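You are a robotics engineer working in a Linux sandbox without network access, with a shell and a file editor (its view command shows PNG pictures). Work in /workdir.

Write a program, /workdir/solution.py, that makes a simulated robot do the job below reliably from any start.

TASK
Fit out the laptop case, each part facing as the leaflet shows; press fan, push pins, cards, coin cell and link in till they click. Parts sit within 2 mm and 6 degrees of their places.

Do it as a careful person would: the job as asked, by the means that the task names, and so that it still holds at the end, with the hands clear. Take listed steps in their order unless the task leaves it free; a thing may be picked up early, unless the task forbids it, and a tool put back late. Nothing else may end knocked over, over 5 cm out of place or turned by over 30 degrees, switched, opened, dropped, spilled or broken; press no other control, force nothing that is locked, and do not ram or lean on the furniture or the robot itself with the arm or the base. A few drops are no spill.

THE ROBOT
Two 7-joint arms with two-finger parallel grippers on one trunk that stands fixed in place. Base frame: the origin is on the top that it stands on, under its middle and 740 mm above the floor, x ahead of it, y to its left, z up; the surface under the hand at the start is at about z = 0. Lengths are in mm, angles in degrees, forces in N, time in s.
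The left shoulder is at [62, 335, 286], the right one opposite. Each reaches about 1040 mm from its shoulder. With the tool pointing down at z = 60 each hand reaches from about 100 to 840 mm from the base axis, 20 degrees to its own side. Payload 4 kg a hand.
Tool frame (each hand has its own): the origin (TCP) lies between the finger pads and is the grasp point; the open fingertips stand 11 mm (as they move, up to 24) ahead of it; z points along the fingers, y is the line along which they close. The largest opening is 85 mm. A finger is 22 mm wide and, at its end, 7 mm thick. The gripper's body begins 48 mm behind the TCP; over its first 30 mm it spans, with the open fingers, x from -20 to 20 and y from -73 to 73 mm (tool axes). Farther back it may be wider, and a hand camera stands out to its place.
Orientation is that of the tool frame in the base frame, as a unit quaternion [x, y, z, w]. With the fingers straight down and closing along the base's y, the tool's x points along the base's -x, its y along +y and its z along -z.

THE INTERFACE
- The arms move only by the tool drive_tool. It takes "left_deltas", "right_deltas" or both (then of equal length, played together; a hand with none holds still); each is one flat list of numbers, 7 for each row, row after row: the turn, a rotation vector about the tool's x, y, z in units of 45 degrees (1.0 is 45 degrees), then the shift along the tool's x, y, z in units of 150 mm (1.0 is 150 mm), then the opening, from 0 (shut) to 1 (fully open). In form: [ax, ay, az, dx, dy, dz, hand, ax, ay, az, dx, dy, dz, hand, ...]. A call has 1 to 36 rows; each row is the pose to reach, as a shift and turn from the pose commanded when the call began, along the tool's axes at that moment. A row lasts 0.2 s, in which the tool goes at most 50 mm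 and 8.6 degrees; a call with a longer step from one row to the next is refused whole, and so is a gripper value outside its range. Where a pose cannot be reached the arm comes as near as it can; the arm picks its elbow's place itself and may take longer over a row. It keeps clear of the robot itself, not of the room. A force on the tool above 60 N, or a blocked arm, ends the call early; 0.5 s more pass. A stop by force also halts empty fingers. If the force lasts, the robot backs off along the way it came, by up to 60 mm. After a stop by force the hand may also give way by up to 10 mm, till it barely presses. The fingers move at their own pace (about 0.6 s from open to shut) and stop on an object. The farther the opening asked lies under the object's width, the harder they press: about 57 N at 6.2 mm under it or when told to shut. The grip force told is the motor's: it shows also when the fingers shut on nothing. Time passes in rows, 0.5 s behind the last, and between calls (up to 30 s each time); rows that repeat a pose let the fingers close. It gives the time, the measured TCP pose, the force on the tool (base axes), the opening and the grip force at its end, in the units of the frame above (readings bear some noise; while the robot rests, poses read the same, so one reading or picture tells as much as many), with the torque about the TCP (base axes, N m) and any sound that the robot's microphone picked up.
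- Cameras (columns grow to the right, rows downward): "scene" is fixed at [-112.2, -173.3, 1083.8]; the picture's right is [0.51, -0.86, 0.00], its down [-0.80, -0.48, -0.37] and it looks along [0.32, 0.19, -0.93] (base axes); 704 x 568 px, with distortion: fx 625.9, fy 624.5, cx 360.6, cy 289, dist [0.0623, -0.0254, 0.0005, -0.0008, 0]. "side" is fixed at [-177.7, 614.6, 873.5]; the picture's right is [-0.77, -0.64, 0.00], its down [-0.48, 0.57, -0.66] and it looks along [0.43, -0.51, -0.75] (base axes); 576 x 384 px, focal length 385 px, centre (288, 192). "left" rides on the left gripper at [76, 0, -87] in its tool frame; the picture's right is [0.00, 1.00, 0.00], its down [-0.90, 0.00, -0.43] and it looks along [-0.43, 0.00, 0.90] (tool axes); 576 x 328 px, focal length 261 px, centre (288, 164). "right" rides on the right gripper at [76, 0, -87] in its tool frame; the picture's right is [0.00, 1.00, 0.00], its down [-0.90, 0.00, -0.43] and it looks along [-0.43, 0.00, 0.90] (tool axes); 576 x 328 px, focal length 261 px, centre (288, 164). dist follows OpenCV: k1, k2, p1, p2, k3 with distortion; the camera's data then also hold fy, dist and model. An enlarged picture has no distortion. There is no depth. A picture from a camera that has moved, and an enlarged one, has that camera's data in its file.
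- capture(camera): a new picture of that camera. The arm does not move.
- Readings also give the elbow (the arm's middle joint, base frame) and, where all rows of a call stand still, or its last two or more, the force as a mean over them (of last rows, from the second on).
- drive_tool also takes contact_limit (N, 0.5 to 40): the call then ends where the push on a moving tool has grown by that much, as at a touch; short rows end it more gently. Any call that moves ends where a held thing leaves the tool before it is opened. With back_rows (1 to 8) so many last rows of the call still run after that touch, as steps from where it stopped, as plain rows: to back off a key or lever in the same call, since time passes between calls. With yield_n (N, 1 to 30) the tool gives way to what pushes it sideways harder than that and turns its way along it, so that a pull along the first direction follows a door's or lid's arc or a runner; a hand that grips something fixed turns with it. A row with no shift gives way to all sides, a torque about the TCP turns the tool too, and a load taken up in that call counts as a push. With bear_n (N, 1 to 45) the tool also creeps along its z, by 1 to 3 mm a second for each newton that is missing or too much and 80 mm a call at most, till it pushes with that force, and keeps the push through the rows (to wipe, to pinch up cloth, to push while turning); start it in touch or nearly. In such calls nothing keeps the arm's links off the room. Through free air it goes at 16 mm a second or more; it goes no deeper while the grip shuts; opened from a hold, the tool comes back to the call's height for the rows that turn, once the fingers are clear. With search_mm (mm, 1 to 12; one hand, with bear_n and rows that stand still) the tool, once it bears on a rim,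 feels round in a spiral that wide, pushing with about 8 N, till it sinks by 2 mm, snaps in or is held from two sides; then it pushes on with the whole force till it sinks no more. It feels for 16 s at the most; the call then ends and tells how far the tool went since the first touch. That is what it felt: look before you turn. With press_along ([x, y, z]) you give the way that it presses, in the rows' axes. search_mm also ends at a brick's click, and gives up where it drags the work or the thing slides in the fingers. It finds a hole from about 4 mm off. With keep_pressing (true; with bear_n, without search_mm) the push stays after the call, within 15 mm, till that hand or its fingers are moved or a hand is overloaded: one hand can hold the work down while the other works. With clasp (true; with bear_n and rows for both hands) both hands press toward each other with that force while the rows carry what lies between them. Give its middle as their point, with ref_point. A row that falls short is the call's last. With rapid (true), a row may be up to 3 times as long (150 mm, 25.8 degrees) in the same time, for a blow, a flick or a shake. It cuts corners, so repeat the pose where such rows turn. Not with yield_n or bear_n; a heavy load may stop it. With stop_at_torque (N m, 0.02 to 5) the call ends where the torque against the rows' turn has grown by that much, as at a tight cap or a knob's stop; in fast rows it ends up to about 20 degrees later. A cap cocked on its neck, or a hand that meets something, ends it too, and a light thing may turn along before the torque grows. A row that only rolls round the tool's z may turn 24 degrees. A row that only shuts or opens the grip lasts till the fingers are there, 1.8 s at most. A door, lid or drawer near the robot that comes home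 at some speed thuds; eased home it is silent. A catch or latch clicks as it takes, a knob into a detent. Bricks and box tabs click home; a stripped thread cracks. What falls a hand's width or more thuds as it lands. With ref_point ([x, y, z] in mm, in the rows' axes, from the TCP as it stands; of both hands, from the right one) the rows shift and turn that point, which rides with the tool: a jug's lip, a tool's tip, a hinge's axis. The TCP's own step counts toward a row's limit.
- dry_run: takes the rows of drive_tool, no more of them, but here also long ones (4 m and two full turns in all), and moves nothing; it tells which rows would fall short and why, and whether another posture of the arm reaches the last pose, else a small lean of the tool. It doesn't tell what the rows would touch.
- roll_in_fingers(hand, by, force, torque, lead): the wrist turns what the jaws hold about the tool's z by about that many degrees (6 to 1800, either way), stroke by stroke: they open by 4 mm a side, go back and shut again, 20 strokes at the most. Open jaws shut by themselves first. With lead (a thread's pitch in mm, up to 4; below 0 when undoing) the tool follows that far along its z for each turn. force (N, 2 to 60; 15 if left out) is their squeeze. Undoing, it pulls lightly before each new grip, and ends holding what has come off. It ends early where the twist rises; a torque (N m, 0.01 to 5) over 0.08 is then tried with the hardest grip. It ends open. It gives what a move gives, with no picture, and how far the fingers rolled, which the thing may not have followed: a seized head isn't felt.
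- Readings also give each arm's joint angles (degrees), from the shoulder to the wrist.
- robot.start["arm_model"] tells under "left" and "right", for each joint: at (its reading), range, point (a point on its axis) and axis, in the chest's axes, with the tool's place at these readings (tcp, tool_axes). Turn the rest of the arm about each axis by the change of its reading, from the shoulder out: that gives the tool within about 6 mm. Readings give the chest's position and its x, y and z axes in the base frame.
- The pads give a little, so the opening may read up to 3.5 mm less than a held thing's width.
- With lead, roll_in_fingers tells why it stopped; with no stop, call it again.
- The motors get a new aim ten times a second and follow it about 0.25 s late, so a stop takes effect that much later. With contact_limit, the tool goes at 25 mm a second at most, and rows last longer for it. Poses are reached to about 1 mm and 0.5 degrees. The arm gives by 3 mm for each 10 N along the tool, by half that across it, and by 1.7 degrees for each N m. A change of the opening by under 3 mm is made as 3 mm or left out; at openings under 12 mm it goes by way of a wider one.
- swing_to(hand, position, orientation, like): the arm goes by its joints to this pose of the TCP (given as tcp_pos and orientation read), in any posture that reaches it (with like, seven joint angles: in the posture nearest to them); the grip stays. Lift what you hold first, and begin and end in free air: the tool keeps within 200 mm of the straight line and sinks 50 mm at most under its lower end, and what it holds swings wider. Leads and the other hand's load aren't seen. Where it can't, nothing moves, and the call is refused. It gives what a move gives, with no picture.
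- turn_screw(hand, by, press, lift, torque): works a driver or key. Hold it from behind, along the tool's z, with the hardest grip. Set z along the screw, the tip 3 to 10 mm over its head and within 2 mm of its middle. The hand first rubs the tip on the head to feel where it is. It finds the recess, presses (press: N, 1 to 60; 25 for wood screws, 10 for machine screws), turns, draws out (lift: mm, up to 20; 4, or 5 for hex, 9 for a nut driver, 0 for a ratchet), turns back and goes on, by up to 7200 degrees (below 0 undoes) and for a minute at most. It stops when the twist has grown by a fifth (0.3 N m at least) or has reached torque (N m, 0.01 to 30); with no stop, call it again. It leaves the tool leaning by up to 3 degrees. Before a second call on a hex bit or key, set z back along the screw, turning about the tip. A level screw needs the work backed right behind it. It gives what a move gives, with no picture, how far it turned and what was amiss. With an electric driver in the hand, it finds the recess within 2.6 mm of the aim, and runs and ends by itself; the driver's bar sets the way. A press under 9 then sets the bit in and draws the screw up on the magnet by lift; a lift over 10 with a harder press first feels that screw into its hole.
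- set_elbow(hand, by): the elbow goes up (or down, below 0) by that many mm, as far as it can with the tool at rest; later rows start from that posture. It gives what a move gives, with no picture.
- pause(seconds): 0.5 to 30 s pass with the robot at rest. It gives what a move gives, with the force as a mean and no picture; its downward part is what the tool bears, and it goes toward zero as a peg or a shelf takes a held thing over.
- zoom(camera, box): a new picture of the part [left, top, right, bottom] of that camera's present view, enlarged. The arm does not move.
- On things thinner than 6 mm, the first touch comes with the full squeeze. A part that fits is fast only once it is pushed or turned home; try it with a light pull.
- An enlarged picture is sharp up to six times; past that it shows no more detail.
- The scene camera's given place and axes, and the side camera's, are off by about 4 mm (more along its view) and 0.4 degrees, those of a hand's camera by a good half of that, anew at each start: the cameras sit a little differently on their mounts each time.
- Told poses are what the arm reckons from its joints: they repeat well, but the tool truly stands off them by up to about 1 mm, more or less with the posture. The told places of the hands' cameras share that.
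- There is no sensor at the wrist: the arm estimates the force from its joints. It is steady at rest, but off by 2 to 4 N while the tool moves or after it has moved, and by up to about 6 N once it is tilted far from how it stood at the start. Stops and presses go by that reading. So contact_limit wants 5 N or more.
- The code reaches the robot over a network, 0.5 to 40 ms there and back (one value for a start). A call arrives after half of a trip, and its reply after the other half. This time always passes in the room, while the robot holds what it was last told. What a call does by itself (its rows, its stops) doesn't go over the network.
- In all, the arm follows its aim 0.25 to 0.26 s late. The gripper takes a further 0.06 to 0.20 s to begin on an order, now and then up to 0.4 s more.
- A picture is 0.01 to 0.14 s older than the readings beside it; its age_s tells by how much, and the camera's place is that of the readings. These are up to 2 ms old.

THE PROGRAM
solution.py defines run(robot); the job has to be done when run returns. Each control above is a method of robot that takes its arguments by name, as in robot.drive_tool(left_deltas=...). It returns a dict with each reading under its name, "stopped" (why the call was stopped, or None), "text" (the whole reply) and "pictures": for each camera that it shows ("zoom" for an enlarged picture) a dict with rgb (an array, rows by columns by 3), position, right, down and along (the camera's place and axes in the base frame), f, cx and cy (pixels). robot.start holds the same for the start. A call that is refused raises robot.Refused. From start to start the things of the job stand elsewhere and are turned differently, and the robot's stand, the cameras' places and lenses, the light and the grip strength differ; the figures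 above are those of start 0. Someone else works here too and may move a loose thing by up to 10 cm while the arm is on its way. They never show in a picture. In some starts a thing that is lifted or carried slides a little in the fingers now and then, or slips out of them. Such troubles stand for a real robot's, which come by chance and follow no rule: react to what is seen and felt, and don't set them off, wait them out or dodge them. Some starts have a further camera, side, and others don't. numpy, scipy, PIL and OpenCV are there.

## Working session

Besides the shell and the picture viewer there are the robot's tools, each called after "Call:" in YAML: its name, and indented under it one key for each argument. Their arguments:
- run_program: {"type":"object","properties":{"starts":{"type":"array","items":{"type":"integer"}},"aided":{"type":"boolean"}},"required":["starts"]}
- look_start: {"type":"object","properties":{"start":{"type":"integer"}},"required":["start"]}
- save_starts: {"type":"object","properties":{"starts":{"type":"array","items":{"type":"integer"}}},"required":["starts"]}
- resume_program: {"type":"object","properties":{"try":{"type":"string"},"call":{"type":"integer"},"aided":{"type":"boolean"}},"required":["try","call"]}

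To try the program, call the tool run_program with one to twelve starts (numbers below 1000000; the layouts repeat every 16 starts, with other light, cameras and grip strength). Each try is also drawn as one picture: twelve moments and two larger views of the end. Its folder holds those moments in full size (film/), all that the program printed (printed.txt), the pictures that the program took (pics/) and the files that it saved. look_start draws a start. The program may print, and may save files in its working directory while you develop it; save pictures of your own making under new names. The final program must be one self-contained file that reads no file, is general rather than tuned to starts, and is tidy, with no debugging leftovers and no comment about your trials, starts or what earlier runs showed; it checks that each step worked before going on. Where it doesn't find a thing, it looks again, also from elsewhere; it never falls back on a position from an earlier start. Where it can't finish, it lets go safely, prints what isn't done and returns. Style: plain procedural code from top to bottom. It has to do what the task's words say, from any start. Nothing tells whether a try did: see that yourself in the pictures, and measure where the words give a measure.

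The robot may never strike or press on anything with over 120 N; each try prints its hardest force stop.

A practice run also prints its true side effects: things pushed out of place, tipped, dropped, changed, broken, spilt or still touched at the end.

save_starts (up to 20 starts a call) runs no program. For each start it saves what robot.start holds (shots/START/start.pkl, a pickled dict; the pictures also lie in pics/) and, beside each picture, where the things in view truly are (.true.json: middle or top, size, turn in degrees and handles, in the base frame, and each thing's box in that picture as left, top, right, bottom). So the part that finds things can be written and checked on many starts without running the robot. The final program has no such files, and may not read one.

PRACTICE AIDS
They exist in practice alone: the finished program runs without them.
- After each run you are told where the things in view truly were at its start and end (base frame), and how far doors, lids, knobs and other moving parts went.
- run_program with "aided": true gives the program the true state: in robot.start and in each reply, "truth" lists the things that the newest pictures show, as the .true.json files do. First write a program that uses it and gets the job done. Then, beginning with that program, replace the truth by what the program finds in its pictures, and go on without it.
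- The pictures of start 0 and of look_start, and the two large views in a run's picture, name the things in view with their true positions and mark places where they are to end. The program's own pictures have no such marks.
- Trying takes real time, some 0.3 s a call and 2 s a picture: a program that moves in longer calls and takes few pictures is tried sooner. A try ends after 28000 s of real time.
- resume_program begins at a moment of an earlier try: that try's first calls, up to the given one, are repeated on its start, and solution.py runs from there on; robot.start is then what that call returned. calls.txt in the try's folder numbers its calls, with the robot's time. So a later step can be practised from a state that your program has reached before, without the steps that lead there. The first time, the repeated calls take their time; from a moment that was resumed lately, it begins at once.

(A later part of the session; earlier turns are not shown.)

```bash
cd /workdir; cat src/c_arm.py
```

```text
# ---------------------------------------------------------------- the arms

CAMERA = frame(np.array([[0, -0.9029, -0.4299], [1, 0, 0], [0, -0.4299, 0.9029]]), (76.0, 0.0, -87.0))
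HAND_BALLS = np.array([(0, -50, -58, 24), (0, 0, -62, 22), (0, 50, -58, 24), (0, -25, -100, 34), (0, 25, -100, 34),
                       (0, 0, -130, 42), (0, 0, -180, 46), (84, 0, -98, 34), (58, -25, -168, 30), (58, 25, -168, 30)], float)
STAND_BALLS = np.array([(0, 0, 10, 52), (0, 0, 50, 45), (45, 0, 85, 36), (0, 0, 90, 38), (-50, 0, 85, 40), (-95, 0, 85, 40)]
                       + [(-0.28 * z + 22, 0, z, 30) for z in range(130, 900, 45)]
                       + [(55, y, z, 58) for y in (-330, 330) for z in range(10, 320, 50)], float)
CLUTTER = 24.0
CARRY = 38.0


def act(name, **arguments):
    try:
        S['now'] = {**S['now'], **getattr(S['robot'], name)(**arguments)}
    except S['robot'].Refused as refusal:
        raise Refusal(f'{name} was refused: {refusal}')
    S['clicked'] |= any(line.startswith('heard') and ('snap' in line or 'click' in line) for line in S['now']['text'].split('\n'))
    return S['now']


def tool(hand):
    """The tool's pose, brought in line with the place that the hand's camera told last."""
    return frame(Rotation.from_quat(S['now'][hand + '_orientation']).as_matrix(), S['now'][hand + '_tcp_pos'] + S['bias'][hand])


def force(hand):
    return np.array(S['now'][hand + '_contact_force'], float)


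def joints(hand):
    return np.array(S['now'][hand + '_joint angles'], float)


def opening(hand):
    return S['now'][hand + '_opening']


def shoulder(hand):
    return np.array([60.0, 330.0 * SIDE[hand], 286.0])


def forward(hand, q):
    """The tool's pose, and each joint's place and axis, at these joint angles."""
    arm = S['arm'][hand]
    R, p, points, axes = np.eye(3), S['chest'], [], []
    for at, point, axis, angle in zip(arm['at'], arm['point'], arm['axis'], q):
        points.append(R @ point + p)
        axes.append(R @ axis)
        R = R @ turn(axis, angle - at)
        p = points[-1] - R @ point
    return frame(R @ arm['tool_axes'].T, R @ arm['tcp'] + p), np.array(points), np.array(axes)


def posture(hand, T):
    """Joint angles for a pose with the elbow up, or None where it is out of reach or near a joint's end."""
    wrist = apply(T, (0, 0, -310)) - shoulder(hand)
    if not 248 < norm(wrist) < 715:
        return None
    bend = np.degrees(np.arccos((norm(wrist) ** 2 - 421 ** 2 - 314 ** 2) / (2 * 421 * 314)))
    rise = np.degrees(np.arctan2(norm(wrist[:2]), wrist[2]) - np.arcsin(314 * np.sin(np.radians(bend)) / norm(wrist)))
    q = np.array([-SIDE[hand] * heading(wrist), rise, 0, bend, 0, 0, 0])
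    at, _, axes = forward(hand, q)
    basis = np.c_[np.cross(axes[5], axes[4]), axes[5], axes[4]]
    q[4:] = Rotation.from_matrix(basis.T @ T[:3, :3] @ at[:3, :3].T @ basis).as_euler('ZYZ', degrees=True)
    if abs(q[4]) > 90:
        q[4:] = q[4] + 180, -q[5], q[6] + 180
    for _ in range(8):
        at, points, axes = forward(hand, q)
        miss = np.r_[(T[:3, 3] - at[:3, 3]) / 300, cv2.Rodrigues(T[:3, :3] @ at[:3, :3].T)[0].ravel()]
        if np.abs(miss).max() < 5e-3:
            q, limits = (q + 180) % 360 - 180, S['arm'][hand]['range']
            return q if min((q - limits[:, 0]).min(), (limits[:, 1] - q).min()) > 1.5 and abs(q[6]) < 168 else None
        J = np.c_[np.cross(axes, at[:3, 3] - points) / 300, axes].T * (1, 1, 0.1, 1, 1, 1, 1)
        q = q + np.degrees(J.T @ np.linalg.solve(J @ J.T + 1e-3 * np.eye(6), miss)) * (1, 1, 0.1, 1, 1, 1, 1)
    return None


def balls(hand, q):
    """The tool's pose, and balls (x, y, z, radius) that hold the hand and the arm from above the shoulder."""
    T, points, _ = forward(hand, q)
    links = np.r_[np.linspace(points[1], points[3], 7)[4:], np.linspace(points[3], points[5], 6)[1:],
                  np.linspace(points[5], points[6], 4)[1:3]]
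    return T, np.r_[np.c_[apply(T, HAND_BALLS[:, :3]), HAND_BALLS[:, 3]], np.c_[links, np.full(len(links), 50)]]


def room_for(hand, these):
    """The least room between these balls and the walls, the leaflet, the robot's stand and the parked arm."""
    P, r = these[:, :3], these[:, 3]
    other_base = [(55, -330 * SIDE[hand], z, 70 + 20 * (z > 200)) for z in range(10, 320, 50)]
    fixed = np.r_[STAND_BALLS, other_base, S['parked'].get(OTHER[hand], np.zeros((0, 4))) + (0, 0, 0, 25)]
    room = [(norm(P[:, None] - fixed[:, :3], axis=2) - fixed[:, 3]).min(1),
            S['bench'][1, 0] - P[:, 0], P[:, 1] - S['bench'][0, 1] + 30, S['bench'][1, 1] + 30 - P[:, 1]]
    if S['leaflet'] is not None:
        x, y, z = apply(inv(S['leaflet']), P).T
        room.append(np.max([np.abs(x) - 212, -y, 0.51 * z - 0.86 * y, z - 258], axis=0) - 4)
    return (np.min(room, axis=0) - r).min()


def clearance(hand, q, width=30.0, load=None, travelling=False):
    """The least room around the arm; a travelling hand and its load also keep above what lies on the bench."""
    T, body = balls(hand, q)
    low = [(x, y * (width / 2 + 3), z, 5) for x in (-7, 7) for y in (-1, 1) for z in (tip_z(width) - 5, -10)]
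    low = np.array(low) if load is None else np.r_[low, level(load, 0)]
    low[:, :3] = apply(T, low[:, :3])
    room = [room_for(hand, np.r_[body, low]), (body[:, 2] - body[:, 3]).min() - (CLUTTER if travelling else 4)]
    return min(room + [(low[:, 2] - low[:, 3]).min() - CLUTTER - 5] * travelling)


def reachable(hand, T, width=30.0, load=None):
    if any(hand == other and norm(gap(T, U)[:3]) < 70 and norm(gap(T, U)[3:]) < 35 for other, U in S['barred']):
        return False
    q = posture(hand, T)
    return q is not None and clearance(hand, q, width, load) > 0


def drive(hand, poses, grip=None, **options):
    """Plays poses as rows of one call; grip is the opening to ask for, in mm."""
    S['grip'][hand] = S['grip'][hand] if grip is None else float(np.clip(grip / 85, 0, 1))
    steps = [gap(tool(hand), pose).round(4) for pose in poses]
    rows = [float(v) for d in steps for v in (*(d[3:] / 45), *(d[:3] / 150), S['grip'][hand])]
    return act('drive_tool', **{hand + '_deltas': rows}, **options)


def move(hand, T, grip=None, step=30.0, **options):
    """Goes straight to a pose, without the turn if that is too small to be made. Tells why it was stopped, if it was."""
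    A = tool(hand)
    d = gap(A, T)
    d[3:] *= norm(d[3:]) > 0.5
    n = int(np.clip(max(norm(d[:3]) / step, norm(d[3:]) / 6) + 1, 1, 35))
    return drive(hand, [A @ nudge(d * min(k / n, 1)) for k in range(1, n + 2)], grip, **options)['stopped']


def set_fingers(hand, width):
    drive(hand, [tool(hand)] * 4, width)


def holding(hand):
    return S['now'][hand + '_gripper_force'] > 4 and opening(hand) > 3


def swing(hand, T, q):
    """Goes by the joints, in stretches short enough to be taken as they are."""
    start = joints(hand)
    n = int(np.abs(q - start)[:6].max() / 50) + 1
    for k in range(1, n + 1):
        like = start + (q - start) * k / n
        pose = T if k == n else forward(hand, like)[0]
        act('swing_to', hand=hand, position=pose[:3, 3].tolist(), like=like.tolist(),
            orientation=Rotation.from_matrix(pose[:3, :3]).as_quat().tolist())
        if S['now']['stopped']:
            raise Failed('stopped on the way')


def ways(hand, T, load):
    """The clear ways to a pose, the lowest first: where to rise to, and the poses and joint angles to swing through."""
    A, front = tool(hand), shift(*shoulder(hand)) @ shift(230, -130 * SIDE[hand], -70) @ pointing(0)
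    for detour in [[]] + [[(via, posture(hand, via))] for via in (front, parking(hand))]:
        for height in (0, 45, 65, 100, 160, 240, 330, 420):
            start, end = (raised(pose, max(height - pose[2, 3], 0)) for pose in (A, T))
            stops = detour + [(end, posture(hand, end))]
            chain = [posture(hand, start) if height > A[2, 3] + 1 else joints(hand)] + [q for _, q in stops]
            if all(q is not None for q in chain) and all(
                    clearance(hand, q, opening(hand), load, True) > 0
                    for one, other in zip(chain, chain[1:]) for q in np.linspace(one, other, 18)[1:]):
                yield start, stops


def travel(hand, T, load=None):
    """Goes to a pose: up, across and down, with the other arm parked."""
    if not S['idle'][OTHER[hand]]:
        park(OTHER[hand])
    S['idle'][hand] = False
    for refused in count(0, 2):
        start, stops = next(islice(ways(hand, T, load), refused, None), (None, None))
        if start is None:
            S['barred'].append((hand, T))
            raise Failed('there is no clear way')
        if start[2, 3] > tool(hand)[2, 3] + 1 and move(hand, start):
            raise Failed('stopped on the way up')
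        try:
            for pose, q in stops:
                swing(hand, pose, q)
            break
        except Refusal:
            continue
    if norm(gap(tool(hand), T)) > 2.5 and move(hand, T):
        raise Failed('stopped on the way down')
    if norm(gap(tool(hand), T)) > 6:
        S['barred'].append((hand, T))
        raise Failed('the arm fell short')


def parking(hand):
    """A folded pose above the arm's base, turned as far outward as the walls allow."""
    for angle in (90, 70, 50, 30, 10, -10):
        T = shift(*shoulder(hand)) @ rz(SIDE[hand] * angle) @ shift(190, 0, 170) @ pointing(0)
        P = balls(hand, posture(hand, T))[1]
        if (SIDE[hand] * (P[:, 1] - S['bench'][int(hand == 'left'), 1]) + P[:, 3]).max() < 0:
            break
    return T


def park(hand):
    other, S['idle'][OTHER[hand]] = S['idle'][OTHER[hand]], True
    try:
        travel(hand, parking(hand))
    finally:
        S['idle'][OTHER[hand]] = other
    S['idle'][hand] = True


def set_bench(corners):
    """Notes the bench's least and greatest x and y, and where the arms then park."""
    S['bench'] = np.array(corners, float)
    S['parked'] = {hand: balls(hand, posture(hand, parking(hand)))[1] for hand in SIDE}
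    S['idle'] = {hand: norm(gap(tool(hand), parking(hand))) < 10 for hand in SIDE}


def wake(robot):
    arms = {hand: {key: np.array(value, float) for key, value in robot.start['arm_model'][hand].items()} for hand in SIDE}
    for arm in arms.values():
        arm['axis'] = unit(arm['axis'])
    S.clear()
    S.update(robot=robot, now=robot.start, arm=arms, chest=np.array(robot.start['chest position'], float), leaflet=None,
             case=None, grip=dict.fromkeys(SIDE, 1.0), fix=dict.fromkeys(SIDE, np.eye(4)), bias=dict.fromkeys(SIDE, np.zeros(3)),
             white={}, views=[], things=[], doubted=[], barred=[], missed=[], placed={}, load=None, clicked=False,
             latched=set(), random=np.random.default_rng(0))
    set_bench([(-100, -430), (650, 430)])
```

```bash
cd /workdir; cat src/d_see.py src/e_find.py
```

```text
# ---------------------------------------------------------------- pictures and fitting

def project(view, P):
    c = (P - view['T'][:3, 3]) @ view['T'][:3, :3]
    return c[..., :2] / np.maximum(c[..., 2:], 1) * view['f'] + view['c']


def inside(view, uv, margin=3):
    return ((uv > margin) & (uv < np.array(view['rgb'].shape[1::-1]) - 1 - margin)).all(-1)


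def sample(image, uv):
    uv = np.float32(uv)
    return cv2.remap(image, uv[..., 0], uv[..., 1], cv2.INTER_LINEAR, borderMode=cv2.BORDER_REPLICATE)


def in_case():
    """The case and what has been put in: (shape, pose in the case's frame)."""
    return [(SHAPES['case'], np.eye(4))] + [(SHAPES[STEPS[k][0]], T) for k, T in S['placed'].items()]


def scenery():
    """What is known to stand about and may hide things: (shape, pose)."""
    leaflet = [] if S['leaflet'] is None else [(SHAPES['leaflet'], S['leaflet'])]
    return leaflet + ([] if S['case'] is None else [(shape, S['case'] @ T) for shape, T in in_case()])


def make_view(hand, picture):
    camera = frame(Rotation.from_matrix(np.c_[picture['right'], picture['down'], picture['along']]).as_matrix(), picture['position'])
    at, rgb = camera @ inv(CAMERA), cv2.GaussianBlur(np.float32(picture['rgb']), (0, 0), 0.8)
    S['bias'][hand] = at[:3, 3] - S['now'][hand + '_tcp_pos']
    return dict(T=camera @ S['fix'][hand], f=picture['f'], c=np.array([picture['cx'], picture['cy']]) - 0.5, hand=hand, tool=at,
                rgb=rgb, grain=max(0.75 * np.median(np.abs(rgb[::3, 2:] - rgb[::3, :-2])), 0.3),
                blockers=[(model(finger_solids(opening(hand))), at)] + scenery())


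def zoom(hand, middle, half_width):
    half = np.clip(half_width, 48, 288) * np.array([1, 164 / 288])
    middle = np.clip(middle, half, (576, 328) - half)
    box_ = [float(v) for v in (*(middle - half), *(middle + half))]
    return make_view(hand, act('zoom', camera=hand, box=box_)['pictures']['zoom'])


def look(hand, points, margin=8.0):
    """The most enlarged picture that holds these points, with a margin in mm."""
    camera = dict(T=tool(hand) @ CAMERA @ S['fix'][hand], f=261.4, c=np.array([288, 164]))
    uv = np.clip(project(camera, points), 0, (576, 328))
    half = np.ptp(uv, axis=0) / 2 + margin * camera['f'] / norm(points.mean(0) - camera['T'][:3, 3])
    return zoom(hand, (uv.min(0) + uv.max(0)) / 2, max(half[0], half[1] * 288 / 164))


def edge_points(shape, eye, spacing):
    """Points on those edges of a shape that show toward the eye, and the edges' directions, in the shape's frame."""
    e = shape['edges']
    to_eye = eye - e[:, :3]
    one, other = (e[:, 6:9] * to_eye).sum(1) > 0, (e[:, 9:12] * to_eye).sum(1) > 0
    shown = np.flatnonzero((one != other) | (one & other & (e[:, 12] > 0)))
    along = e[shown, 3:6] - e[shown, :3]
    length = norm(np.cross(along, unit(to_eye[shown])), axis=1) + 1e-9
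    ends = np.cumsum(length)
    at = np.arange(spacing / 2, ends[-1], spacing)
    k = np.searchsorted(ends, at)
    return e[shown[k], 3:6] - along[k] * ((ends[k] - at) / length[k])[:, None], unit(along[k])


def seen_points(shape, T, view, most=900):
    eye = view['T'][:3, 3]
    spacing = 4 * max(norm(apply(T, shape['points'].mean(0)) - eye), 100) / view['f']
    points, along = edge_points(shape, apply(inv(T), eye), spacing)
    keep = np.flatnonzero(inside(view, project(view, apply(T, points)), 6))
    keep = keep[np.linspace(0, len(keep) - 1, min(len(keep), most)).astype(int)]
    for other, pose in [(shape, T)] + [b for b in view['blockers'] if b[0] is not shape]:
        keep = keep[~hidden(other, pose, apply(T, points[keep]), eye)] if len(keep) else keep
    return points[keep], along[keep]


def find_edges(view, P, along, reach):
    """Looks across each projected edge for the likeliest step in colour: normals, offsets in pixels and weights."""
    uv = project(view, P)
    tangent = unit(project(view, P + 0.1 * along) - uv)
    normal = tangent[:, ::-1] * (1, -1)
    t = np.arange(-np.ceil(2.5 * reach) - 2, np.ceil(2.5 * reach) + 2.1, 0.5)
    across = uv[:, None] + t[:, None] * normal[:, None]
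    profile = sum(sample(view['rgb'], across + side * tangent[:, None]) for side in (-2, 0, 2)) / 3
    step = norm(profile[:, 4:] - profile[:, :-4], axis=2) / 3.46
    mid, t = step[:, 1:-1], t[3:-3]
    strength = mid ** 2 / (mid ** 2 + (3 * view['grain'] + 0.5) ** 2) * (mid / (mid + 10)) ** 0.3
    strength *= (mid >= step[:, :-2]) & (mid > step[:, 2:])
    k, rows = (strength * np.exp(-0.5 * (t / reach) ** 2)).argmax(1), np.arange(len(P))
    a, b, c = step[rows, k], step[rows, k + 1], step[rows, k + 2]
    offset = t[k] + 0.25 * np.clip((c - a) / np.maximum(2 * b - a - c, 1e-6), -1, 1)
    return normal, offset, strength[rows, k] * inside(view, uv)


def pixel_rates(view, P, normal):
    """How far each point's picture moves along its normal for a shift of the point by 1 mm along x, y and z."""
    R = view['T'][:3, :3]
    c = (P - view['T'][:3, 3]) @ R
    return (np.c_[normal, -(normal * c[:, :2]).sum(1) / c[:, 2]] * view['f'] / c[:, 2:]) @ R.T


def fit(shape, T, views, spread, reach=1.5, prior=None):
    """Refines a shape's pose until its edges lie on the pictures' edges.

    spread: how far it may stray from the prior (3 shifts, 3 turns); reach: the first search width in mm.
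    Gives the pose and the share of its edges that each picture bears out."""
    prior = T if prior is None else prior
    stiffness = 1 / np.asarray(spread, float) ** 2
    for n, width in enumerate(np.r_[reach, reach, np.geomspace(reach, 0.15, 6), 0.15]):
        if n % 3 == 0:
            samples = [seen_points(shape, T, view) for view in views]
        H, g, shares = np.diag(stiffness), stiffness * gap(T, prior), []
        for view, (points, along) in zip(views, samples):
            if len(points) < 12:
                shares.append(0.0)
                continue
            P = apply(T, points)
            scale = view['f'] / norm(P.mean(0) - view['T'][:3, 3])
            pixels = max(width * scale, 1.0)
            normal, offset, weight = find_edges(view, P, along @ T[:3, :3].T, pixels)
            shares.append(float(np.mean(np.minimum(weight / 0.5, 1) * (np.abs(offset) < max(1.0, 0.3 * scale)))))
            rate = pixel_rates(view, P, normal) @ T[:3, :3]
            J = np.c_[rate, np.radians(np.cross(points, rate))]
            weight = weight / (1 + (offset / pixels) ** 2) ** 2
            weight = weight * min(1.0, 20 / (weight.sum() + 1e-9)) / max(0.7, 0.2 * scale) ** 2
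            H, g = H + J.T @ (J * weight[:, None]), g + J.T @ (weight * offset)
        T = T @ nudge(np.linalg.solve(H, g))
    return T, np.array(shares)




# ---------------------------------------------------------------- finding things

# The ranges of brightness, of red against green and of blue against green that each colour takes.
TINTS = dict(black=((0, -0.1, -0.1), (0.6, 0.1, 0.1)), dark=((0, -0.15, -0.1), (0.9, 0.15, 0.12)),
             white=((0.5, -0.08, -0.12), (2, 0.08, 0.06)), metal=((0.2, -0.08, -0.08), (2, 0.1, 0.08)),
             green=((0, -1, -1), (1.1, -0.06, -0.06)), blue=((0, -1, 0.04), (1.1, 0, 1)), red=((0, 0.1, -0.1), (1.1, 1, 0.1)),
             orange=((0, 0.1, -1), (1.1, 1, -0.06)), yellow=((0.3, -0.2, -1), (1.3, 0.3, -0.05)))
ALIKE_AFTER = dict(speaker=180, touchpad=180, link=180, coin=90)
TRAY, PAD = 6.0, 13.0


def rays(view, uv):
    return np.concatenate([(uv - view['c']) / view['f'], np.ones_like(uv[..., :1])], -1) @ view['T'][:3, :3].T


def ground(view, uv, z):
    """Where the pixels' rays meet the level z."""
    eye, along = view['T'][:3, 3], rays(view, np.asarray(uv, float))
    return eye + along * (z - eye[2]) / np.minimum(along[..., 2:], -0.05)


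def tint(view, rgb):
    r, g, b = np.moveaxis(rgb / S['white'][view['hand']], -1, 0)
    bright = (r + g + b) / 3
    return np.stack([bright, (r - g) / (bright + 0.2), (b - g) / (bright + 0.2)], -1)


def is_mat(view, uv):
    bright, red, blue = np.moveaxis(tint(view, sample(view['rgb'], uv)), -1, 0)
    return (red < -0.09) & (blue > red) & (blue < 0.03) & (bright < 0.65) & inside(view, uv)


def colour_match(shape, T, view):
    """How well the picture's colours agree with those of a shape at this pose, from 0 to 1."""
    outline, eye = project(view, apply(T, shape['points'])), view['T'][:3, 3]
    uv = np.mgrid[0:1:24j, 0:1:24j].reshape(2, -1).T * np.ptp(outline, axis=0) + outline.min(0)
    beyond = eye + rays(view, uv) * 1.3 * norm(T[:3, 3] - eye)
    enter, leave = crossings(shape, apply(inv(T), beyond), apply(inv(T), eye))
    names = np.array([s['colour'] for s in shape['solids']])[np.where(enter < leave, leave, 0).argmax(1)]
    hit, seen = (enter < leave).any(1) & inside(view, uv), tint(view, sample(view['rgb'], uv[None])[0])
    total, weights = 0.0, 1e-9
    for name in set(names[hit]) & set(TINTS):
        these = seen[hit & (names == name)]
        miss = (these - np.clip(these, *TINTS[name])) / (0.12, 0.04, 0.04)
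        total, weights = total + np.exp(-(miss ** 2).sum(1)).sum(), weights + len(these)
    return total / weights


def plan_view(view, z, pitch, area):
    """The picture's edge directions on the level z as seen from above, and the x and y of its first cell."""
    corners = ground(view, [(0, 0), (576, 0), (0, 328), (576, 328)], z)[:, :2]
    low, high = np.maximum(corners.min(0), area[0]), np.minimum(corners.max(0), area[1])
    if (high - low).min() < 8 * pitch:
        return None, low
    x, y = np.meshgrid(np.arange(low[0], high[0], pitch), np.arange(low[1], high[1], pitch))
    uv = project(view, np.stack([x, y, np.full_like(x, z)], -1))
    blur = max(0.4 * pitch * view['f'] / (view['T'][2, 3] - z), 0.3)
    top = sample(cv2.GaussianBlur(view['rgb'], (0, 0), blur), uv)
    gx, gy = (cv2.Sobel(top, cv2.CV_32F, *axis) / 8 for axis in ((1, 0), (0, 1)))
    field = np.stack([(gx * gx - gy * gy).mean(2), (2 * gx * gy).mean(2)], -1)
    field *= inside(view, uv)[..., None] / (norm(field, axis=2, keepdims=True) + (view['grain'] + 1.5) ** 2)
    return cv2.GaussianBlur(np.float32(field), (0, 0), 0.7), low


def stances(name):
    """The ways in which a thing rests on the level z = 0, each with the angle after which it looks the same."""
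    if name == 'pin':
        return [(shift(-2, 0, 5.5), 360), (shift(0, 0, 8) @ ry(90), 1)]
    return [(raised(np.eye(4), 3 * (name == 'sink')), ALIKE_AFTER.get(name, 360))]


def matches(name, view, area, z, pitch, most, yaws=None):
    """The best places for a shape's outline in a picture: (score, pose), were its top at the level z."""
    shape, found = SHAPES[name], []
    field, low = plan_view(view, z, pitch, area)
    if field is None:
        return []
    for stance, period in stances(name):
        eye = apply(inv(stance), (0.0, 0.0, 3000.0))
        points, along = edge_points(shape, eye, pitch * 0.7)
        shown = ~hidden(shape, np.eye(4), points, eye)
        points, along = apply(stance, points[shown]), along[shown] @ stance[:3, :3].T
        radius = norm(points[:, :2], axis=1).max() / pitch
        half = int(radius) + 2
        padded = cv2.copyMakeBorder(field, half, half, half, half, cv2.BORDER_CONSTANT)
        best, best_yaw = np.zeros(field.shape[:2]), np.zeros(field.shape[:2])
        for yaw in np.arange(0, period, min(150 / radius, 20)) if yaws is None else yaws:
            cell = np.round(apply(rz(yaw), points)[:, :2] / pitch).astype(int) + half
            angle = 2 * (np.arctan2(along[:, 1], along[:, 0]) + np.radians(yaw + 90))
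            pattern = np.zeros((2 * half + 1, 2 * half + 1, 2), np.float32)
            np.add.at(pattern, (cell[:, 1], cell[:, 0]), np.c_[np.cos(angle), np.sin(angle)] / len(cell))
            score = cv2.matchTemplate(padded, pattern, cv2.TM_CCORR)
            best, best_yaw = np.maximum(best, score), np.where(score > best, yaw, best_yaw)
        rows, columns = np.nonzero((best == cv2.dilate(best, np.ones((9, 9)))) & (best > 0.15))
        for k in np.argsort(-best[rows, columns])[:most]:
            r, c = rows[k], columns[k]
            place = shift(*(low + np.array([c, r]) * pitch), z - np.median(points[:, 2]))
            found.append((best[r, c], place @ rz(best_yaw[r, c]) @ stance))
    return sorted(found, key=lambda match: -match[0])


def lowest(name, T):
    return apply(T, SHAPES[name]['points'])[:, 2].min()


def slid(T, view, z):
    """A pose moved along the camera's ray until its origin has risen by z."""
    along = T[:3, 3] - view['T'][:3, 3]
    return shift(*(along * z / along[2])) @ T


def looseness(name, mm, tilt):
    """The spread for a fit: a pin may not roll, since nothing shows it."""
    return (*mm, 0.01, tilt, 10) if name == 'pin' else (*mm, tilt, tilt, 6)


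def likeness(name, T, views, shares):
    return float(np.mean([share * colour_match(SHAPES[name], T, view) for view, share in zip(views, shares)]))


def size_of(name):
    return np.ptp(SHAPES[name]['points'], axis=0).max()


def sightings(name, views, area, wanted, tilt):
    """Where a part may lie in these pictures, best first: (score, pose, picture)."""
    rough = []
    for view in views:
        pitch = max(min(size_of(name) / 32, 3), 0.9 * view['T'][2, 3] / view['f'], 0.6)
        rough += [(score, T, view) for score, T in matches(name, view, area, 14, pitch, 12) if wanted(T) and not any(
            hidden(shape, pose, raised(T, 3)[None, :3, 3], view['T'][:3, 3])[0]
            for shape, pose in ((SHAPES['leaflet'], S['leaflet']), (SHAPES['stand'], np.eye(4)), view['blockers'][0]))]
    rough = [(score * (0.15 + colour_match(SHAPES[name], T, view)), T, view) for score, T, view in rough]
    found = []
    for _, T, view in sorted(rough, key=lambda match: -match[0])[:14]:
        fits = [fit(SHAPES[name], slid(T, view, z - lowest(name, T)), [view], looseness(name, (4, 4, 4), tilt), 2)
                for z in (0, PAD)]
        T, shares = max(fits, key=lambda result: result[1][0])
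        found.append((likeness(name, T, [view], shares), T, view))
    found.sort(key=lambda match: -match[0])
    return [one for k, one in enumerate(found) if all(norm(one[1][:2, 3] - other[1][:2, 3]) > 14 for other in found[:k])]


def find_case(views):
    rough = [(*match, view) for view in views for match in matches('case', view, S['bench'], 12, 2.5, 2, np.arange(-104, -75, 2))]
    fits = [fit(SHAPES['case'], slid(T, view, -T[2, 3]), [view], (6, 6, 0.05, 0.01, 0.01, 2), 3) for _, T, view in rough]
    return max(((shares[0], T) for T, shares in fits), key=lambda result: result[0], default=(0, None))


def find_leaflet(views):
    """Seeks the pose behind the case at which the leaflet's outline has paper inside it and none outside."""
    def outline(grow):
        along = np.linspace(0.05, 0.95, 12)
        return apply(rx(59.3), [(424 * t - 212, -grow, 0) for t in along] + [(u * (212 + grow), 298 * t, 0) for t in along for u in (-1, 1)])

    def contrast(poses, view):
        pale = []
        for grow in (-5, 5):
            uv = project(view, outline(grow) @ poses[:, :3, :3].transpose(0, 2, 1) + poses[:, None, :3, 3])
            pale.append(np.where(inside(view, uv), np.minimum(sample(view['rgb'], uv).min(-1) / S['white'][view['hand']].min(), 0.6), np.nan))
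        return np.nansum(pale[0] - pale[1], axis=1)

    poses = np.array([S['case'] @ shift(x, y, 0) @ rz(yaw)
                      for x in range(-150, 151, 6) for y in range(125, 290, 5) for yaw in range(-18, 19, 3)])
    score = sum(contrast(poses, view) for view in views)
    return score.max(), poses[score.argmax()]
```

```bash
cd /workdir; cat src/f_plan.py src/g_look.py
```

```text
# ---------------------------------------------------------------- choosing a grip

# The leaflet's steps: the part, its seat in the case and whether it is pressed.
STEPS = [('speaker', (-134, -65, 11), False), ('speaker', (134, -65, 11), False),
         ('hinge', (-122, 88.5, 11), False), ('hinge', (122, 88.5, 11), False),
         ('port', (125, 29, 12.7), False), ('touchpad', (0, -65, 11), False), ('fan', (-124.05, 19, 11), True),
         ('sink', (-58, 61, 17), False), ('pin', (-58, 84, 19), True), ('pin', (-58, 38, 19), True),
         ('memory', (18, 75, 15.3), True), ('memory', (18, 29, 15.3), True), ('coin', (-62, -5, 15.5), True),
         ('storage', (8, -11, 15.3), True), ('link', (96, 9, 16.5), True), ('radio', (118, 40.2, 16.4), True),
         ('battery', (0, -65, 14.3), False)]

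# Where a part may be held, the best hold first: the closing line's angle from its y, the width, the place of
# the fingertips, how much higher they may stay, and how far the hold may slide along the part.
HOLDS = dict(speaker=[(90, 21.9, (0, 0, 2), 3.5, 12)],
             hinge=[(90, 39.7, (0, 5, 1), 3, 0), (0, 18.7, (0, 4, 1), 2.5, 0)],
             port=[(90, 44, (0, 0, -1), 1.7, 24)],
             touchpad=[(0, 40, (0, 0, -1), 1.7, 24)],
             fan=[(axis, 52, (0, 0, 2), 4, 12) for axis in (0, 90)],
             sink=[(0, 10, (-28, 0, 1.5), 2, 0), (0, 15.8, (-55, 0, -3), 3, 0)],
             memory=[(0, 30, (0, 0, -1), 1.7, 20), (90, 68, (0, 0, -1), 1.7, 6)],
             coin=[(axis, 19.8, (0, 0, -0.9), 1.6, 6) for axis in (0, 90, 45, 135)],
             storage=[(0, 22, (0, 0, -1), 1.7, 24), (90, 80.1, (0, 0, -1), 1.7, 0)],
             link=[(0, 13.9, (0, 0, -0.2), 2, 12), (90, 44, (0, 0, -0.2), 2, 0)],
             radio=[(90, 22.1, (0, 0, -0.9), 1.6, 6), (0, 30, (0, 0, -0.9), 1.6, 6)],
             battery=[(0, 53.6, (0, 0, 1), 2.5, 30)])
TILTS = (0, 8, -8, 15, -15, 22, -22, 30, -30, 36, -36)
OPEN_BY = 8.0
LET_GO = 3.0


def home(k):
    name, place, _ = STEPS[k]
    return shift(*place) @ ry(-90 * (name == 'pin'))


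def corner_at(corner, yaw, tilt, width):
    """The tool's pose that puts the fingertips' lower corner at this point."""
    return shift(*corner) @ pointing(yaw, tilt) @ shift(np.copysign(11, tilt), 0, -tip_z(width))


def grips(name, T):
    """The ways to hold a part that lies at T, the best first. grip is the tool's pose in the part's frame;
    a grip that is not true serves only to lay the part down elsewhere. A kind that has failed costs more."""
    found = pin_grips(T) if name == 'pin' else []
    for n, (axis, width, place, spare, play) in enumerate(HOLDS.get(name, [])):
        roll = np.degrees(np.arcsin((T @ rz(axis))[2, 1]))
        for skew in {0, roll * (abs(roll) > 3)}:
            base = shift(*place) @ rz(axis) @ rx(-skew) @ shift(0, 0, -width / 2 * np.sin(np.radians(abs(skew))))
            span = width * np.cos(np.radians(skew)) + 1.6 * np.sin(np.radians(abs(skew)))
            for slide, tilt, flip in product({play * share for share in (-1, -0.5, -0.25, 0, 0.25, 0.5, 1)}, TILTS, (0, 180)):
                a, depth = np.radians(abs(tilt) + 0.01), spare + 0.6
                back = np.copysign(min(22 * np.cos(a), depth / np.tan(a)) - depth * np.tan(a), tilt) / 2
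                G = base @ shift(slide, 0, 0) @ rz(flip) @ corner_at((-back, 0, 0), 0, tilt, span)
                found.append(dict(cost=0.8 * n + abs(tilt) / 8 + abs(slide) / 5 + abs(skew) / 4, grip=G, width=span,
                                  spare=spare, true=not skew, kind=(n, round(slide / 16), not skew)))
    for way in found:
        way['cost'] += 4 * S['missed'].count(way['kind'])
    return sorted(found, key=lambda way: way['cost'])


def pin_grips(T):
    """A lying pin is taken nearly square to the fingers with its shaft standing out past their side, so that the
    hand can turn over and set it in. A standing one is taken from above, or aslant if it has to be laid down."""
    def way(cost, G, spare, true, kind):
        return dict(cost=cost, grip=G, width=11, spare=spare, true=true, kind=kind)

    if abs(T[2, 0]) < 0.6:
        return [way(0, corner_at((20.3, 0, -5.2), 0, -8, 11), 1.2, True, 'square')] + [
            way(0.1 + abs(tilt) / 8 + abs(slide) / 8, shift(4 + slide, 0, -5) @ rz(flip)
                @ corner_at((-np.copysign(11 - abs(tilt) / 4, tilt), 0, 0), 0, tilt, 11), 2.8, False, slide)
            for tilt, flip, slide in product(TILTS, (0, 180), (0, 7, -7))]
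    if T[2, 0] > 0:
        return [way(0, ry(90) @ rz(yaw) @ corner_at((-11, 0, 2), 0, 0, 11), 2.8, True, yaw % 180 // 60) for yaw in range(0, 360, 30)]
    return [way(abs(abs(tilt) - 45) / 10, ry(-90) @ rz(yaw) @ corner_at((-tilt / 15, 0, -7.5), 0, tilt, 11), 2, False, yaw % 180 // 60)
            for yaw, tilt in product(range(0, 360, 30), (45, -45, 35, -35, 55, -55))]


def seat_poses(k, G):
    """The poses in the case's frame at which a part held so is let in. A pin leans a little to keep the hand up."""
    name, place, _ = STEPS[k]
    if name != 'pin':
        return [home(k)]
    slant = max(15 + np.degrees(np.arcsin(G[0, 2])), 0)
    return [shift(*place) @ rz(yaw) @ shift(0, 0, -2) @ ry(slant - 90) @ shift(2, 0, 0) for yaw in range(0, 360, 15)]


def finger_points(width, spread):
    """Points on the fingers' ends, in the tool's frame, while they open by so much from this width."""
    ends = [(x, 0) for x in np.linspace(-11.4, 11.4, 13)] + [(x, -z) for x in (-11.4, 11.4) for z in (2.5, 5, 9)]
    return np.array([(x, side * (w / 2 + y), tip_z(w) + z) for x, z in ends for side in (-1, 1)
                     for w, y in ((width, 0.3), (width, 2), (width, 4.2), (width, 6.6), (min(width + spread, 85), 7))])


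def headroom(T, width, spread, things, most=9.0):
    """How far the tool has to stay above this pose for the fingers to keep off these things."""
    points = apply(T, finger_points(width, spread))
    near = [(shape, pose) for shape, pose in things if distances(shape, pose, points.mean(0)[None])[0] < width / 2 + 30]
    for rise in np.arange(0, most, 0.3):
        if all(distances(shape, pose, points + (0, 0, rise)).min() > 0.05 for shape, pose in near):
            return rise
    return np.inf


def load_of(name, G):
    points = SHAPES[name]['points']
    return apply(inv(G), points[ConvexHull(points).vertices])


def workable(hand, T, width, load=None):
    """Whether the hand can work at this pose and come to it from above."""
    return reachable(hand, T, width, load) and reachable(hand, raised(T, 45), width, load)


def pick_rise(name, T, way):
    """How far a grip has to be raised to keep the fingers off all else. What the part rests on may be touched,
    so the things around it count as lying no higher than its lowest point allows."""
    low, pose = lowest(name, T), T @ way['grip']
    others = [(SHAPES[thing['name']], thing['T']) for thing in S['things']
              if thing['score'] > 0.55 and norm(thing['T'][:2, 3] - T[:2, 3]) > 9]
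    sunk = max(distances(SHAPES['case'], S['case'], apply(T, SHAPES[name]['points'])).min(), -1.5)
    others += [(shape, raised(S['case'] @ U, min(sunk, 0))) for shape, U in in_case()]
    floor = TRAY if low > 10 else low
    rise = max(floor - apply(pose, finger_points(way['width'], 0))[:, 2].min(), 0)
    return rise + headroom(raised(pose, rise), way['width'], OPEN_BY, others, way['spare'] - rise)


def stretch(hand, T):
    """A small cost for working near either end of the arm's reach."""
    return ((norm(apply(T, (0, 0, -310)) - shoulder(hand)) - 480) / 250) ** 4


def lifts(name, T, way):
    """The hands that can take a part from T with this grip, each with the grip as it then is."""
    hands = [hand for hand in SIDE if workable(hand, T @ way['grip'], way['width'] + OPEN_BY)]
    rise = pick_rise(name, T, way) if hands else np.inf
    return [dict(way, hand=hand, rise=rise, grip=inv(T) @ raised(T @ way['grip'], rise),
                 cost=way['cost'] + rise + stretch(hand, T @ way['grip'])) for hand in hands if rise < np.inf]


def way_in(k, hand, G, width):
    """The best pose at the seat for a part held so: (cost, pose in the case's frame)."""
    found = [(np.inf, None)]
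    for seat in seat_poses(k, G):
        T = S['case'] @ seat @ G
        if workable(hand, T, width, load_of(STEPS[k][0], G)):
            found.append((headroom(seat @ G, width, LET_GO, in_case(), 6) / 2 + stretch(hand, T), seat))
    return min(found, key=lambda way: way[0])


def direct_plan(k, T):
    """The best way for one hand to take a part from T to its seat, or None."""
    best = dict(cost=11)
    for way in grips(STEPS[k][0], T):
        if way['cost'] >= best['cost'] - 0.3:
            break
        for lift in lifts(STEPS[k][0], T, way) if way['true'] else []:
            extra, seat = way_in(k, lift['hand'], lift['grip'], lift['width'])
            if lift['cost'] + extra < best['cost']:
                best = dict(lift, cost=lift['cost'] + extra, seat=seat)
    return best if 'seat' in best else None


def free_spots(radius):
    """Places on the bare mat with this much room around them, the nearest to the case first."""
    x, y = np.meshgrid(np.arange(*S['bench'][:, 0], 4), np.arange(*S['bench'][:, 1], 4))
    P = np.stack([x, y, 0 * x], -1)
    bare = np.any([is_mat(view, project(view, P)) for view in S['views']], axis=0)
    bare = cv2.medianBlur(np.uint8(bare), 5)
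    for thing in S['things']:
        bare[norm(P[..., :2] - thing['T'][:2, 3], axis=-1) < norm(SHAPES[thing['name']]['points'], axis=1).max()] = 0
    room = cv2.distanceTransform(np.pad(bare, 1), cv2.DIST_L2, 5)[1:-1, 1:-1] * 4
    spots = P[::6, ::6][room[::6, ::6] > radius]
    return spots[np.argsort(norm(spots - S['case'][:3, 3], axis=1))]


def put_pose(name, rest, G, width):
    """The tool's pose that lays a part held so on the mat, with its closing line level."""
    if name == 'pin':
        rest = rest @ rx(np.degrees(np.arctan2(-G[1, 2], -G[2, 2])))
    T = rest @ G
    level_out = frame(turn(unit(np.cross(T[:3, 1], (0, 0, 1))), -np.degrees(np.arcsin(T[2, 1]))))
    T = shift(*rest[:3, 3]) @ level_out @ shift(*-rest[:3, 3]) @ T
    return raised(T, 0.3 - apply(T, np.r_[finger_points(width, LET_GO), load_of(name, G)])[:, 2].min())


def staging_plan(k, ways_up):
    """A way to lay a part, held in one of these ways, on the mat where it can be taken anew for its seat, or None."""
    name = STEPS[k][0]
    stance = stances(name)[0][0]
    stance = stance @ ry(4.5) @ shift(0, 0, -1.2) if name == 'sink' else stance
    onward = [(way, hand) for way in grips(name, stance)[:24] if way['true'] for hand in SIDE
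              if way_in(k, hand, way['grip'], way['width'])[0] < np.inf]
    for spot in free_spots(norm(SHAPES[name]['points'], axis=1).max() + 30) if ways_up else []:
        found = []
        for yaw in range(0, 360, 45):
            rest = shift(*spot) @ rz(yaw) @ stance
            later = next((way['cost'] + stretch(hand, rest @ way['grip']) for way, hand in onward
                          if stretch(hand, rest @ way['grip']) < 0.4 and workable(hand, rest @ way['grip'], way['width'] + OPEN_BY)), None)
            for lift in ways_up if later is not None else []:
                T = put_pose(name, rest, lift['grip'], lift['width'])
                if workable(lift['hand'], T, lift['width'], load_of(name, lift['grip'])):
                    found.append(dict(lift, cost=10 + lift['cost'] + later + stretch(lift['hand'], T), rest=rest))
                    break
        if found:
            return min(found, key=lambda plan: plan['cost'])
    return None


def plan_for(k, T):
    """How to take a part from T: straight to its seat if one grip serves, else to the mat. None if no grip does."""
    name = STEPS[k][0]
    ways_up = (lift for way in grips(name, T) for lift in lifts(name, T, way))
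    return direct_plan(k, T) or staging_plan(k, sorted(islice(ways_up, 16), key=lambda lift: lift['cost']))


def tidied(name, T):
    """Of the poses that look the same, the one nearest to the case's turn; a pin's is the one with its y level."""
    if name == 'pin':
        y = unit(np.cross((0, 0, 1), T[:3, 0])) if abs(T[2, 0]) < 0.999 else T[:3, 1]
        return frame(np.c_[T[:3, 0], y, np.cross(T[:3, 0], y)], T[:3, 3])
    period = ALIKE_AFTER.get(name, 360)
    return T @ rz(-period * round(heading((inv(S['case']) @ T)[:, 0]) / period))


# ---------------------------------------------------------------- looking about

def vantage(point, height, jitter=0.0):
    """A hand and a pose from which its camera sees a point from above, clear of the fingers."""
    hands = sorted(SIDE, key=lambda hand: norm(point[:2] - shoulder(hand)[:2]))
    offsets = np.vstack([(0, 0)] + [circle(0, 0, height * r, 8) for r in (0.14, 0.28, 0.44)]) + S['random'].normal(0, jitter, 2)
    for offset in offsets:
        eye = np.array([*(point[:2] + offset), height])
        z = unit(point - eye)
        for hand in hands:
            for yaw in (0, 180, 90, -90):
                x = unit(np.cross(z, apply(rz(yaw), (1, 0, 0))))
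                T = frame(np.c_[x, np.cross(z, x), z], eye) @ rx(-13) @ inv(CAMERA)
                q = posture(hand, T)
                if q is not None and clearance(hand, q, 85, None, True) > 10:
                    return hand, T
    raise Failed('there is nowhere to look from')


def overview(hand, T):
    travel(hand, T)
    if opening(hand) < 80:
        set_fingers(hand, 85)
    return zoom(hand, (288, 100), 165)


def calibrate(hand):
    """Finds how the camera truly sits on the hand, from how it sees its own fingers."""
    S['fix'][hand], errors, tips = np.eye(4), [], shift(0, 0, 12)
    for width in (30, 50, 40, 20, 45, 35):
        set_fingers(hand, width)
        pads = model(finger_solids(opening(hand))[:4])
        pads['edges'] = pads['edges'][pads['edges'][:, [2, 5]].max(1) > tip_z(opening(hand)) - 30]
        view = dict(look(hand, apply(tool(hand), pads['points']), 4), blockers=[])
        fits = [fit(pads, view['tool'] @ shift(*start), [view], (3, 3, 4, 0.3, 0.3, 0.4), 2.5, view['tool'])
                for start in ((0, 0, 0), (2, 0, -3), (-2, 0, 3))]
        T, shares = max(fits, key=lambda result: result[1][0])
        errors += [gap(view['tool'] @ tips, T @ tips)] * int(shares[0] > 0.75)
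        if len(errors) == 3:
            break
    if not errors:
        raise Failed(f'the {hand} camera does not show its fingers')
    S['fix'][hand] = inv(CAMERA) @ tips @ inv(nudge(np.median(errors, axis=0))) @ inv(tips) @ CAMERA
    set_fingers(hand, 85)


def survey(jitter=0.0):
    """Takes pictures of the whole bench from above."""
    low, high = S['bench']
    places = [vantage(np.array([*(low + (high - low) * (u, v)), 0]), 500, jitter) for v in (0.81, 0.5, 0.19) for u in (0.2, 0.5, 0.8)]
    S['views'] = [overview(hand, T) for hand, T in sorted(places, key=lambda place: place[0])]


def set_up():
    """Parks both arms, checks the cameras and finds the case, the bench around it and the leaflet."""
    for hand in SIDE:
        move(hand, raised(tool(hand), max(400 - tool(hand)[2, 3], 0)))
    for hand in sorted(SIDE, key=lambda hand: -SIDE[hand] * tool(hand)[1, 3]):
        swing(hand, parking(hand), posture(hand, parking(hand)))
    set_bench(S['bench'])
    for y in (150, -150):
        hand, T = vantage(np.array([290.0, y, 0]), 600)
        travel(hand, T)
        calibrate(hand)
        S['views'].append(zoom(hand, (288, 164), 288))
        pixels = S['views'][-1]['rgb'][:200].reshape(-1, 3)
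        S['white'][hand] = np.median(pixels[pixels.min(1) > np.percentile(pixels.min(1), 88)], axis=0)
    share, S['case'] = find_case(S['views'])
    if share < 0.6:
        survey()
        share, S['case'] = find_case(S['views'])
    if share < 0.6:
        raise Failed('the case was not found')
    set_bench(S['case'][:2, 3] + np.array([(-390, -650), (410, 650)]))
    S['leaflet'] = find_leaflet(S['views'])[1]
    survey()
    S['leaflet'] = find_leaflet(S['views'])[1]
    for name in sorted({step[0] for step in STEPS}, key=lambda name: -size_of(name)):
        seek(name, S['views'], S['bench'], False)


def missing(name):
    return sum(step[0] == name and k not in S['placed'] for k, step in enumerate(STEPS))


def within_case(T):
    return (np.abs(apply(inv(S['case']), T[:3, 3])[:2]) < (174, 120)).all()


def unclaimed(name, T, case_too):
    """Whether a pose is clear of the parts that are known already, and of the case unless that is searched too."""
    if not case_too and within_case(T):
        return False
    if any(STEPS[k][0] == name and norm((S['case'] @ U)[:2, 3] - T[:2, 3]) < 8 for k, U in S['placed'].items()):
        return False
    return all(distances(SHAPES[thing['name']], thing['T'], np.array([[*T[:2, 3], thing['T'][2, 3] + 1]]))[0] > 3
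               for thing in S['things'] if thing['name'] == name or not case_too)


def seek(name, views, area, lost):
    """Notes the likeliest places of the parts of this name that are still unknown. A lost one may lie aslant, or in the case."""
    wanted = missing(name) - sum(thing['name'] == name and thing['score'] > 0.6 for thing in S['things']) + 3 * (name == 'pin' or lost)
    found = sightings(name, views, area, lambda T: unclaimed(name, T, lost), 10 if lost or name == 'sink' else 1.5)
    for score, T, view in found[:max(wanted, 0)]:
        score *= 0.7 ** sum(other == name and norm(T[:2, 3] - place) < 10 for other, place in S['doubted'])
        if score > (0.25 if lost else 0.4):
            note(name, T, score, view)


def note(name, T, score, view):
    S['things'].append(dict(name=name, T=tidied(name, T), score=score, view=view, seen_from=None))
    return S['things'][-1]


def forget(thing):
    S['things'] = [other for other in S['things'] if other is not thing]


def seek_around(name, point):
    """Looks for a part within a hand's length of a point."""
    view = overview(*vantage(np.array([*point[:2], 0]), 330, 15))
    S['things'] = [thing for thing in S['things'] if thing['name'] != name or thing['score'] > 0.6 or norm(thing['T'][:2, 3] - point[:2]) > 120]
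    seek(name, [view], (point[:2] - 190, point[:2] + 190), True)


def two_views(hand, pose, points, width):
    """Two close pictures of these points from well apart, with the tool turned as in this pose."""
    def serves(T):
        camera = dict(T=T @ CAMERA, f=261.4, c=np.array([288, 164]))
        apart = unit(camera['T'][:3, 3] - middle) @ unit((last @ CAMERA)[:3, 3] - middle) < np.cos(np.radians(13))
        return (apart and (np.abs(project(camera, middle) - (288, 130)) < (200, 105)).all()
                and not hidden(model(finger_solids(wide)), T, middle[None], camera['T'][:3, 3])[0] and reachable(hand, T, wide))

    last, middle, wide = raised(pose, 45), points.mean(0), min(width + 36, 85)
    offsets = [(-65, 0, 75), (-30, 55, 75), (-30, -55, 75), (-45, 0, 95), (0, 55, 60), (0, -55, 60), (45, 0, 60), (-35, 0, 45),
               (0, 40, 45), (0, -40, 45), (70, 0, 100), (0, 0, 130)]
    firsts = (shift(*apply(rz(heading(pose[:, 1]) + 90), offset)) @ pose for offset in offsets)
    first = next(filter(serves, firsts), None)
    if first is None:
        S['barred'].append((hand, pose))
        raise Failed('there is no second view')
    travel(hand, first)
    set_fingers(hand, wide)
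    views = [look(hand, points, 22)]
    if move(hand, last):
        raise Failed('stopped while looking')
    return views + [look(hand, points, 22)]


def locate(name, T, seen_in, views):
    """Fits a part that lies about at T to two close pictures, trying it level first: (likeness, pose)."""
    shape = SHAPES[name]
    outline = apply(T, shape['points'])[:, :2]
    area = outline.min(0) - 20, outline.max(0) + 20
    found = matches(name, views[1], area, 12, np.clip(size_of(name) / 45, 0.45, 2.5), 2)
    guesses = [(T, seen_in)] + [(U, views[1]) for _, U in found[:3 if name == 'pin' else 1]]
    best = (0.0, T)
    for slant in (0, 7, 15, 24, 35):
        for (guess, view), way in product(guesses, range(0, 360 if slant else 1, 45 if slant > 10 else 90)):
            aslant = shift(*guess[:3, 3]) @ rz(heading(guess[:, 0]) + way) @ rx(slant) @ rz(-heading(guess[:, 0]) - way) @ frame(guess[:3, :3])
            for z in (None, 0, TRAY, PAD, 19):
                start = aslant if z is None else slid(aslant, view, z - lowest(name, aslant))
                U, shares = fit(shape, start, views, looseness(name, (4, 4, 4), 6), 1.8)
                best = max(best, (likeness(name, U, views, shares), U), key=lambda result: result[0])
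                if best[0] > 0.8 and name != 'pin':
                    return best
        if best[0] > 0.68 or best[0] < 0.15:
            break
    return best


def examine(thing, hand, pose, width):
    """Looks closely at a part, from above the pose at which it is to be taken. If it is not there, looks around."""
    name = thing['name']
    views = two_views(hand, pose, apply(thing['T'], SHAPES[name]['points']), width)
    score, T = locate(name, thing['T'], thing['view'], views)
    if score < 0.5:
        forget(thing)
        S['doubted'].append((name, thing['T'][:2, 3]))
        return seek_around(name, thing['T'][:3, 3])
    T = tidied(name, fit(SHAPES[name], T, views, looseness(name, (3, 3, 3), 6), 0.6)[0])
    if np.sin(np.radians(lean(T))) * size_of(name) < 2 and T[2, 2] > 0:
        T = shift(*T[:3, 3]) @ rz(heading(T[:, 0]))
    thing.update(T=T, score=1 + score, view=views[1], seen_from=(hand, pose))
```

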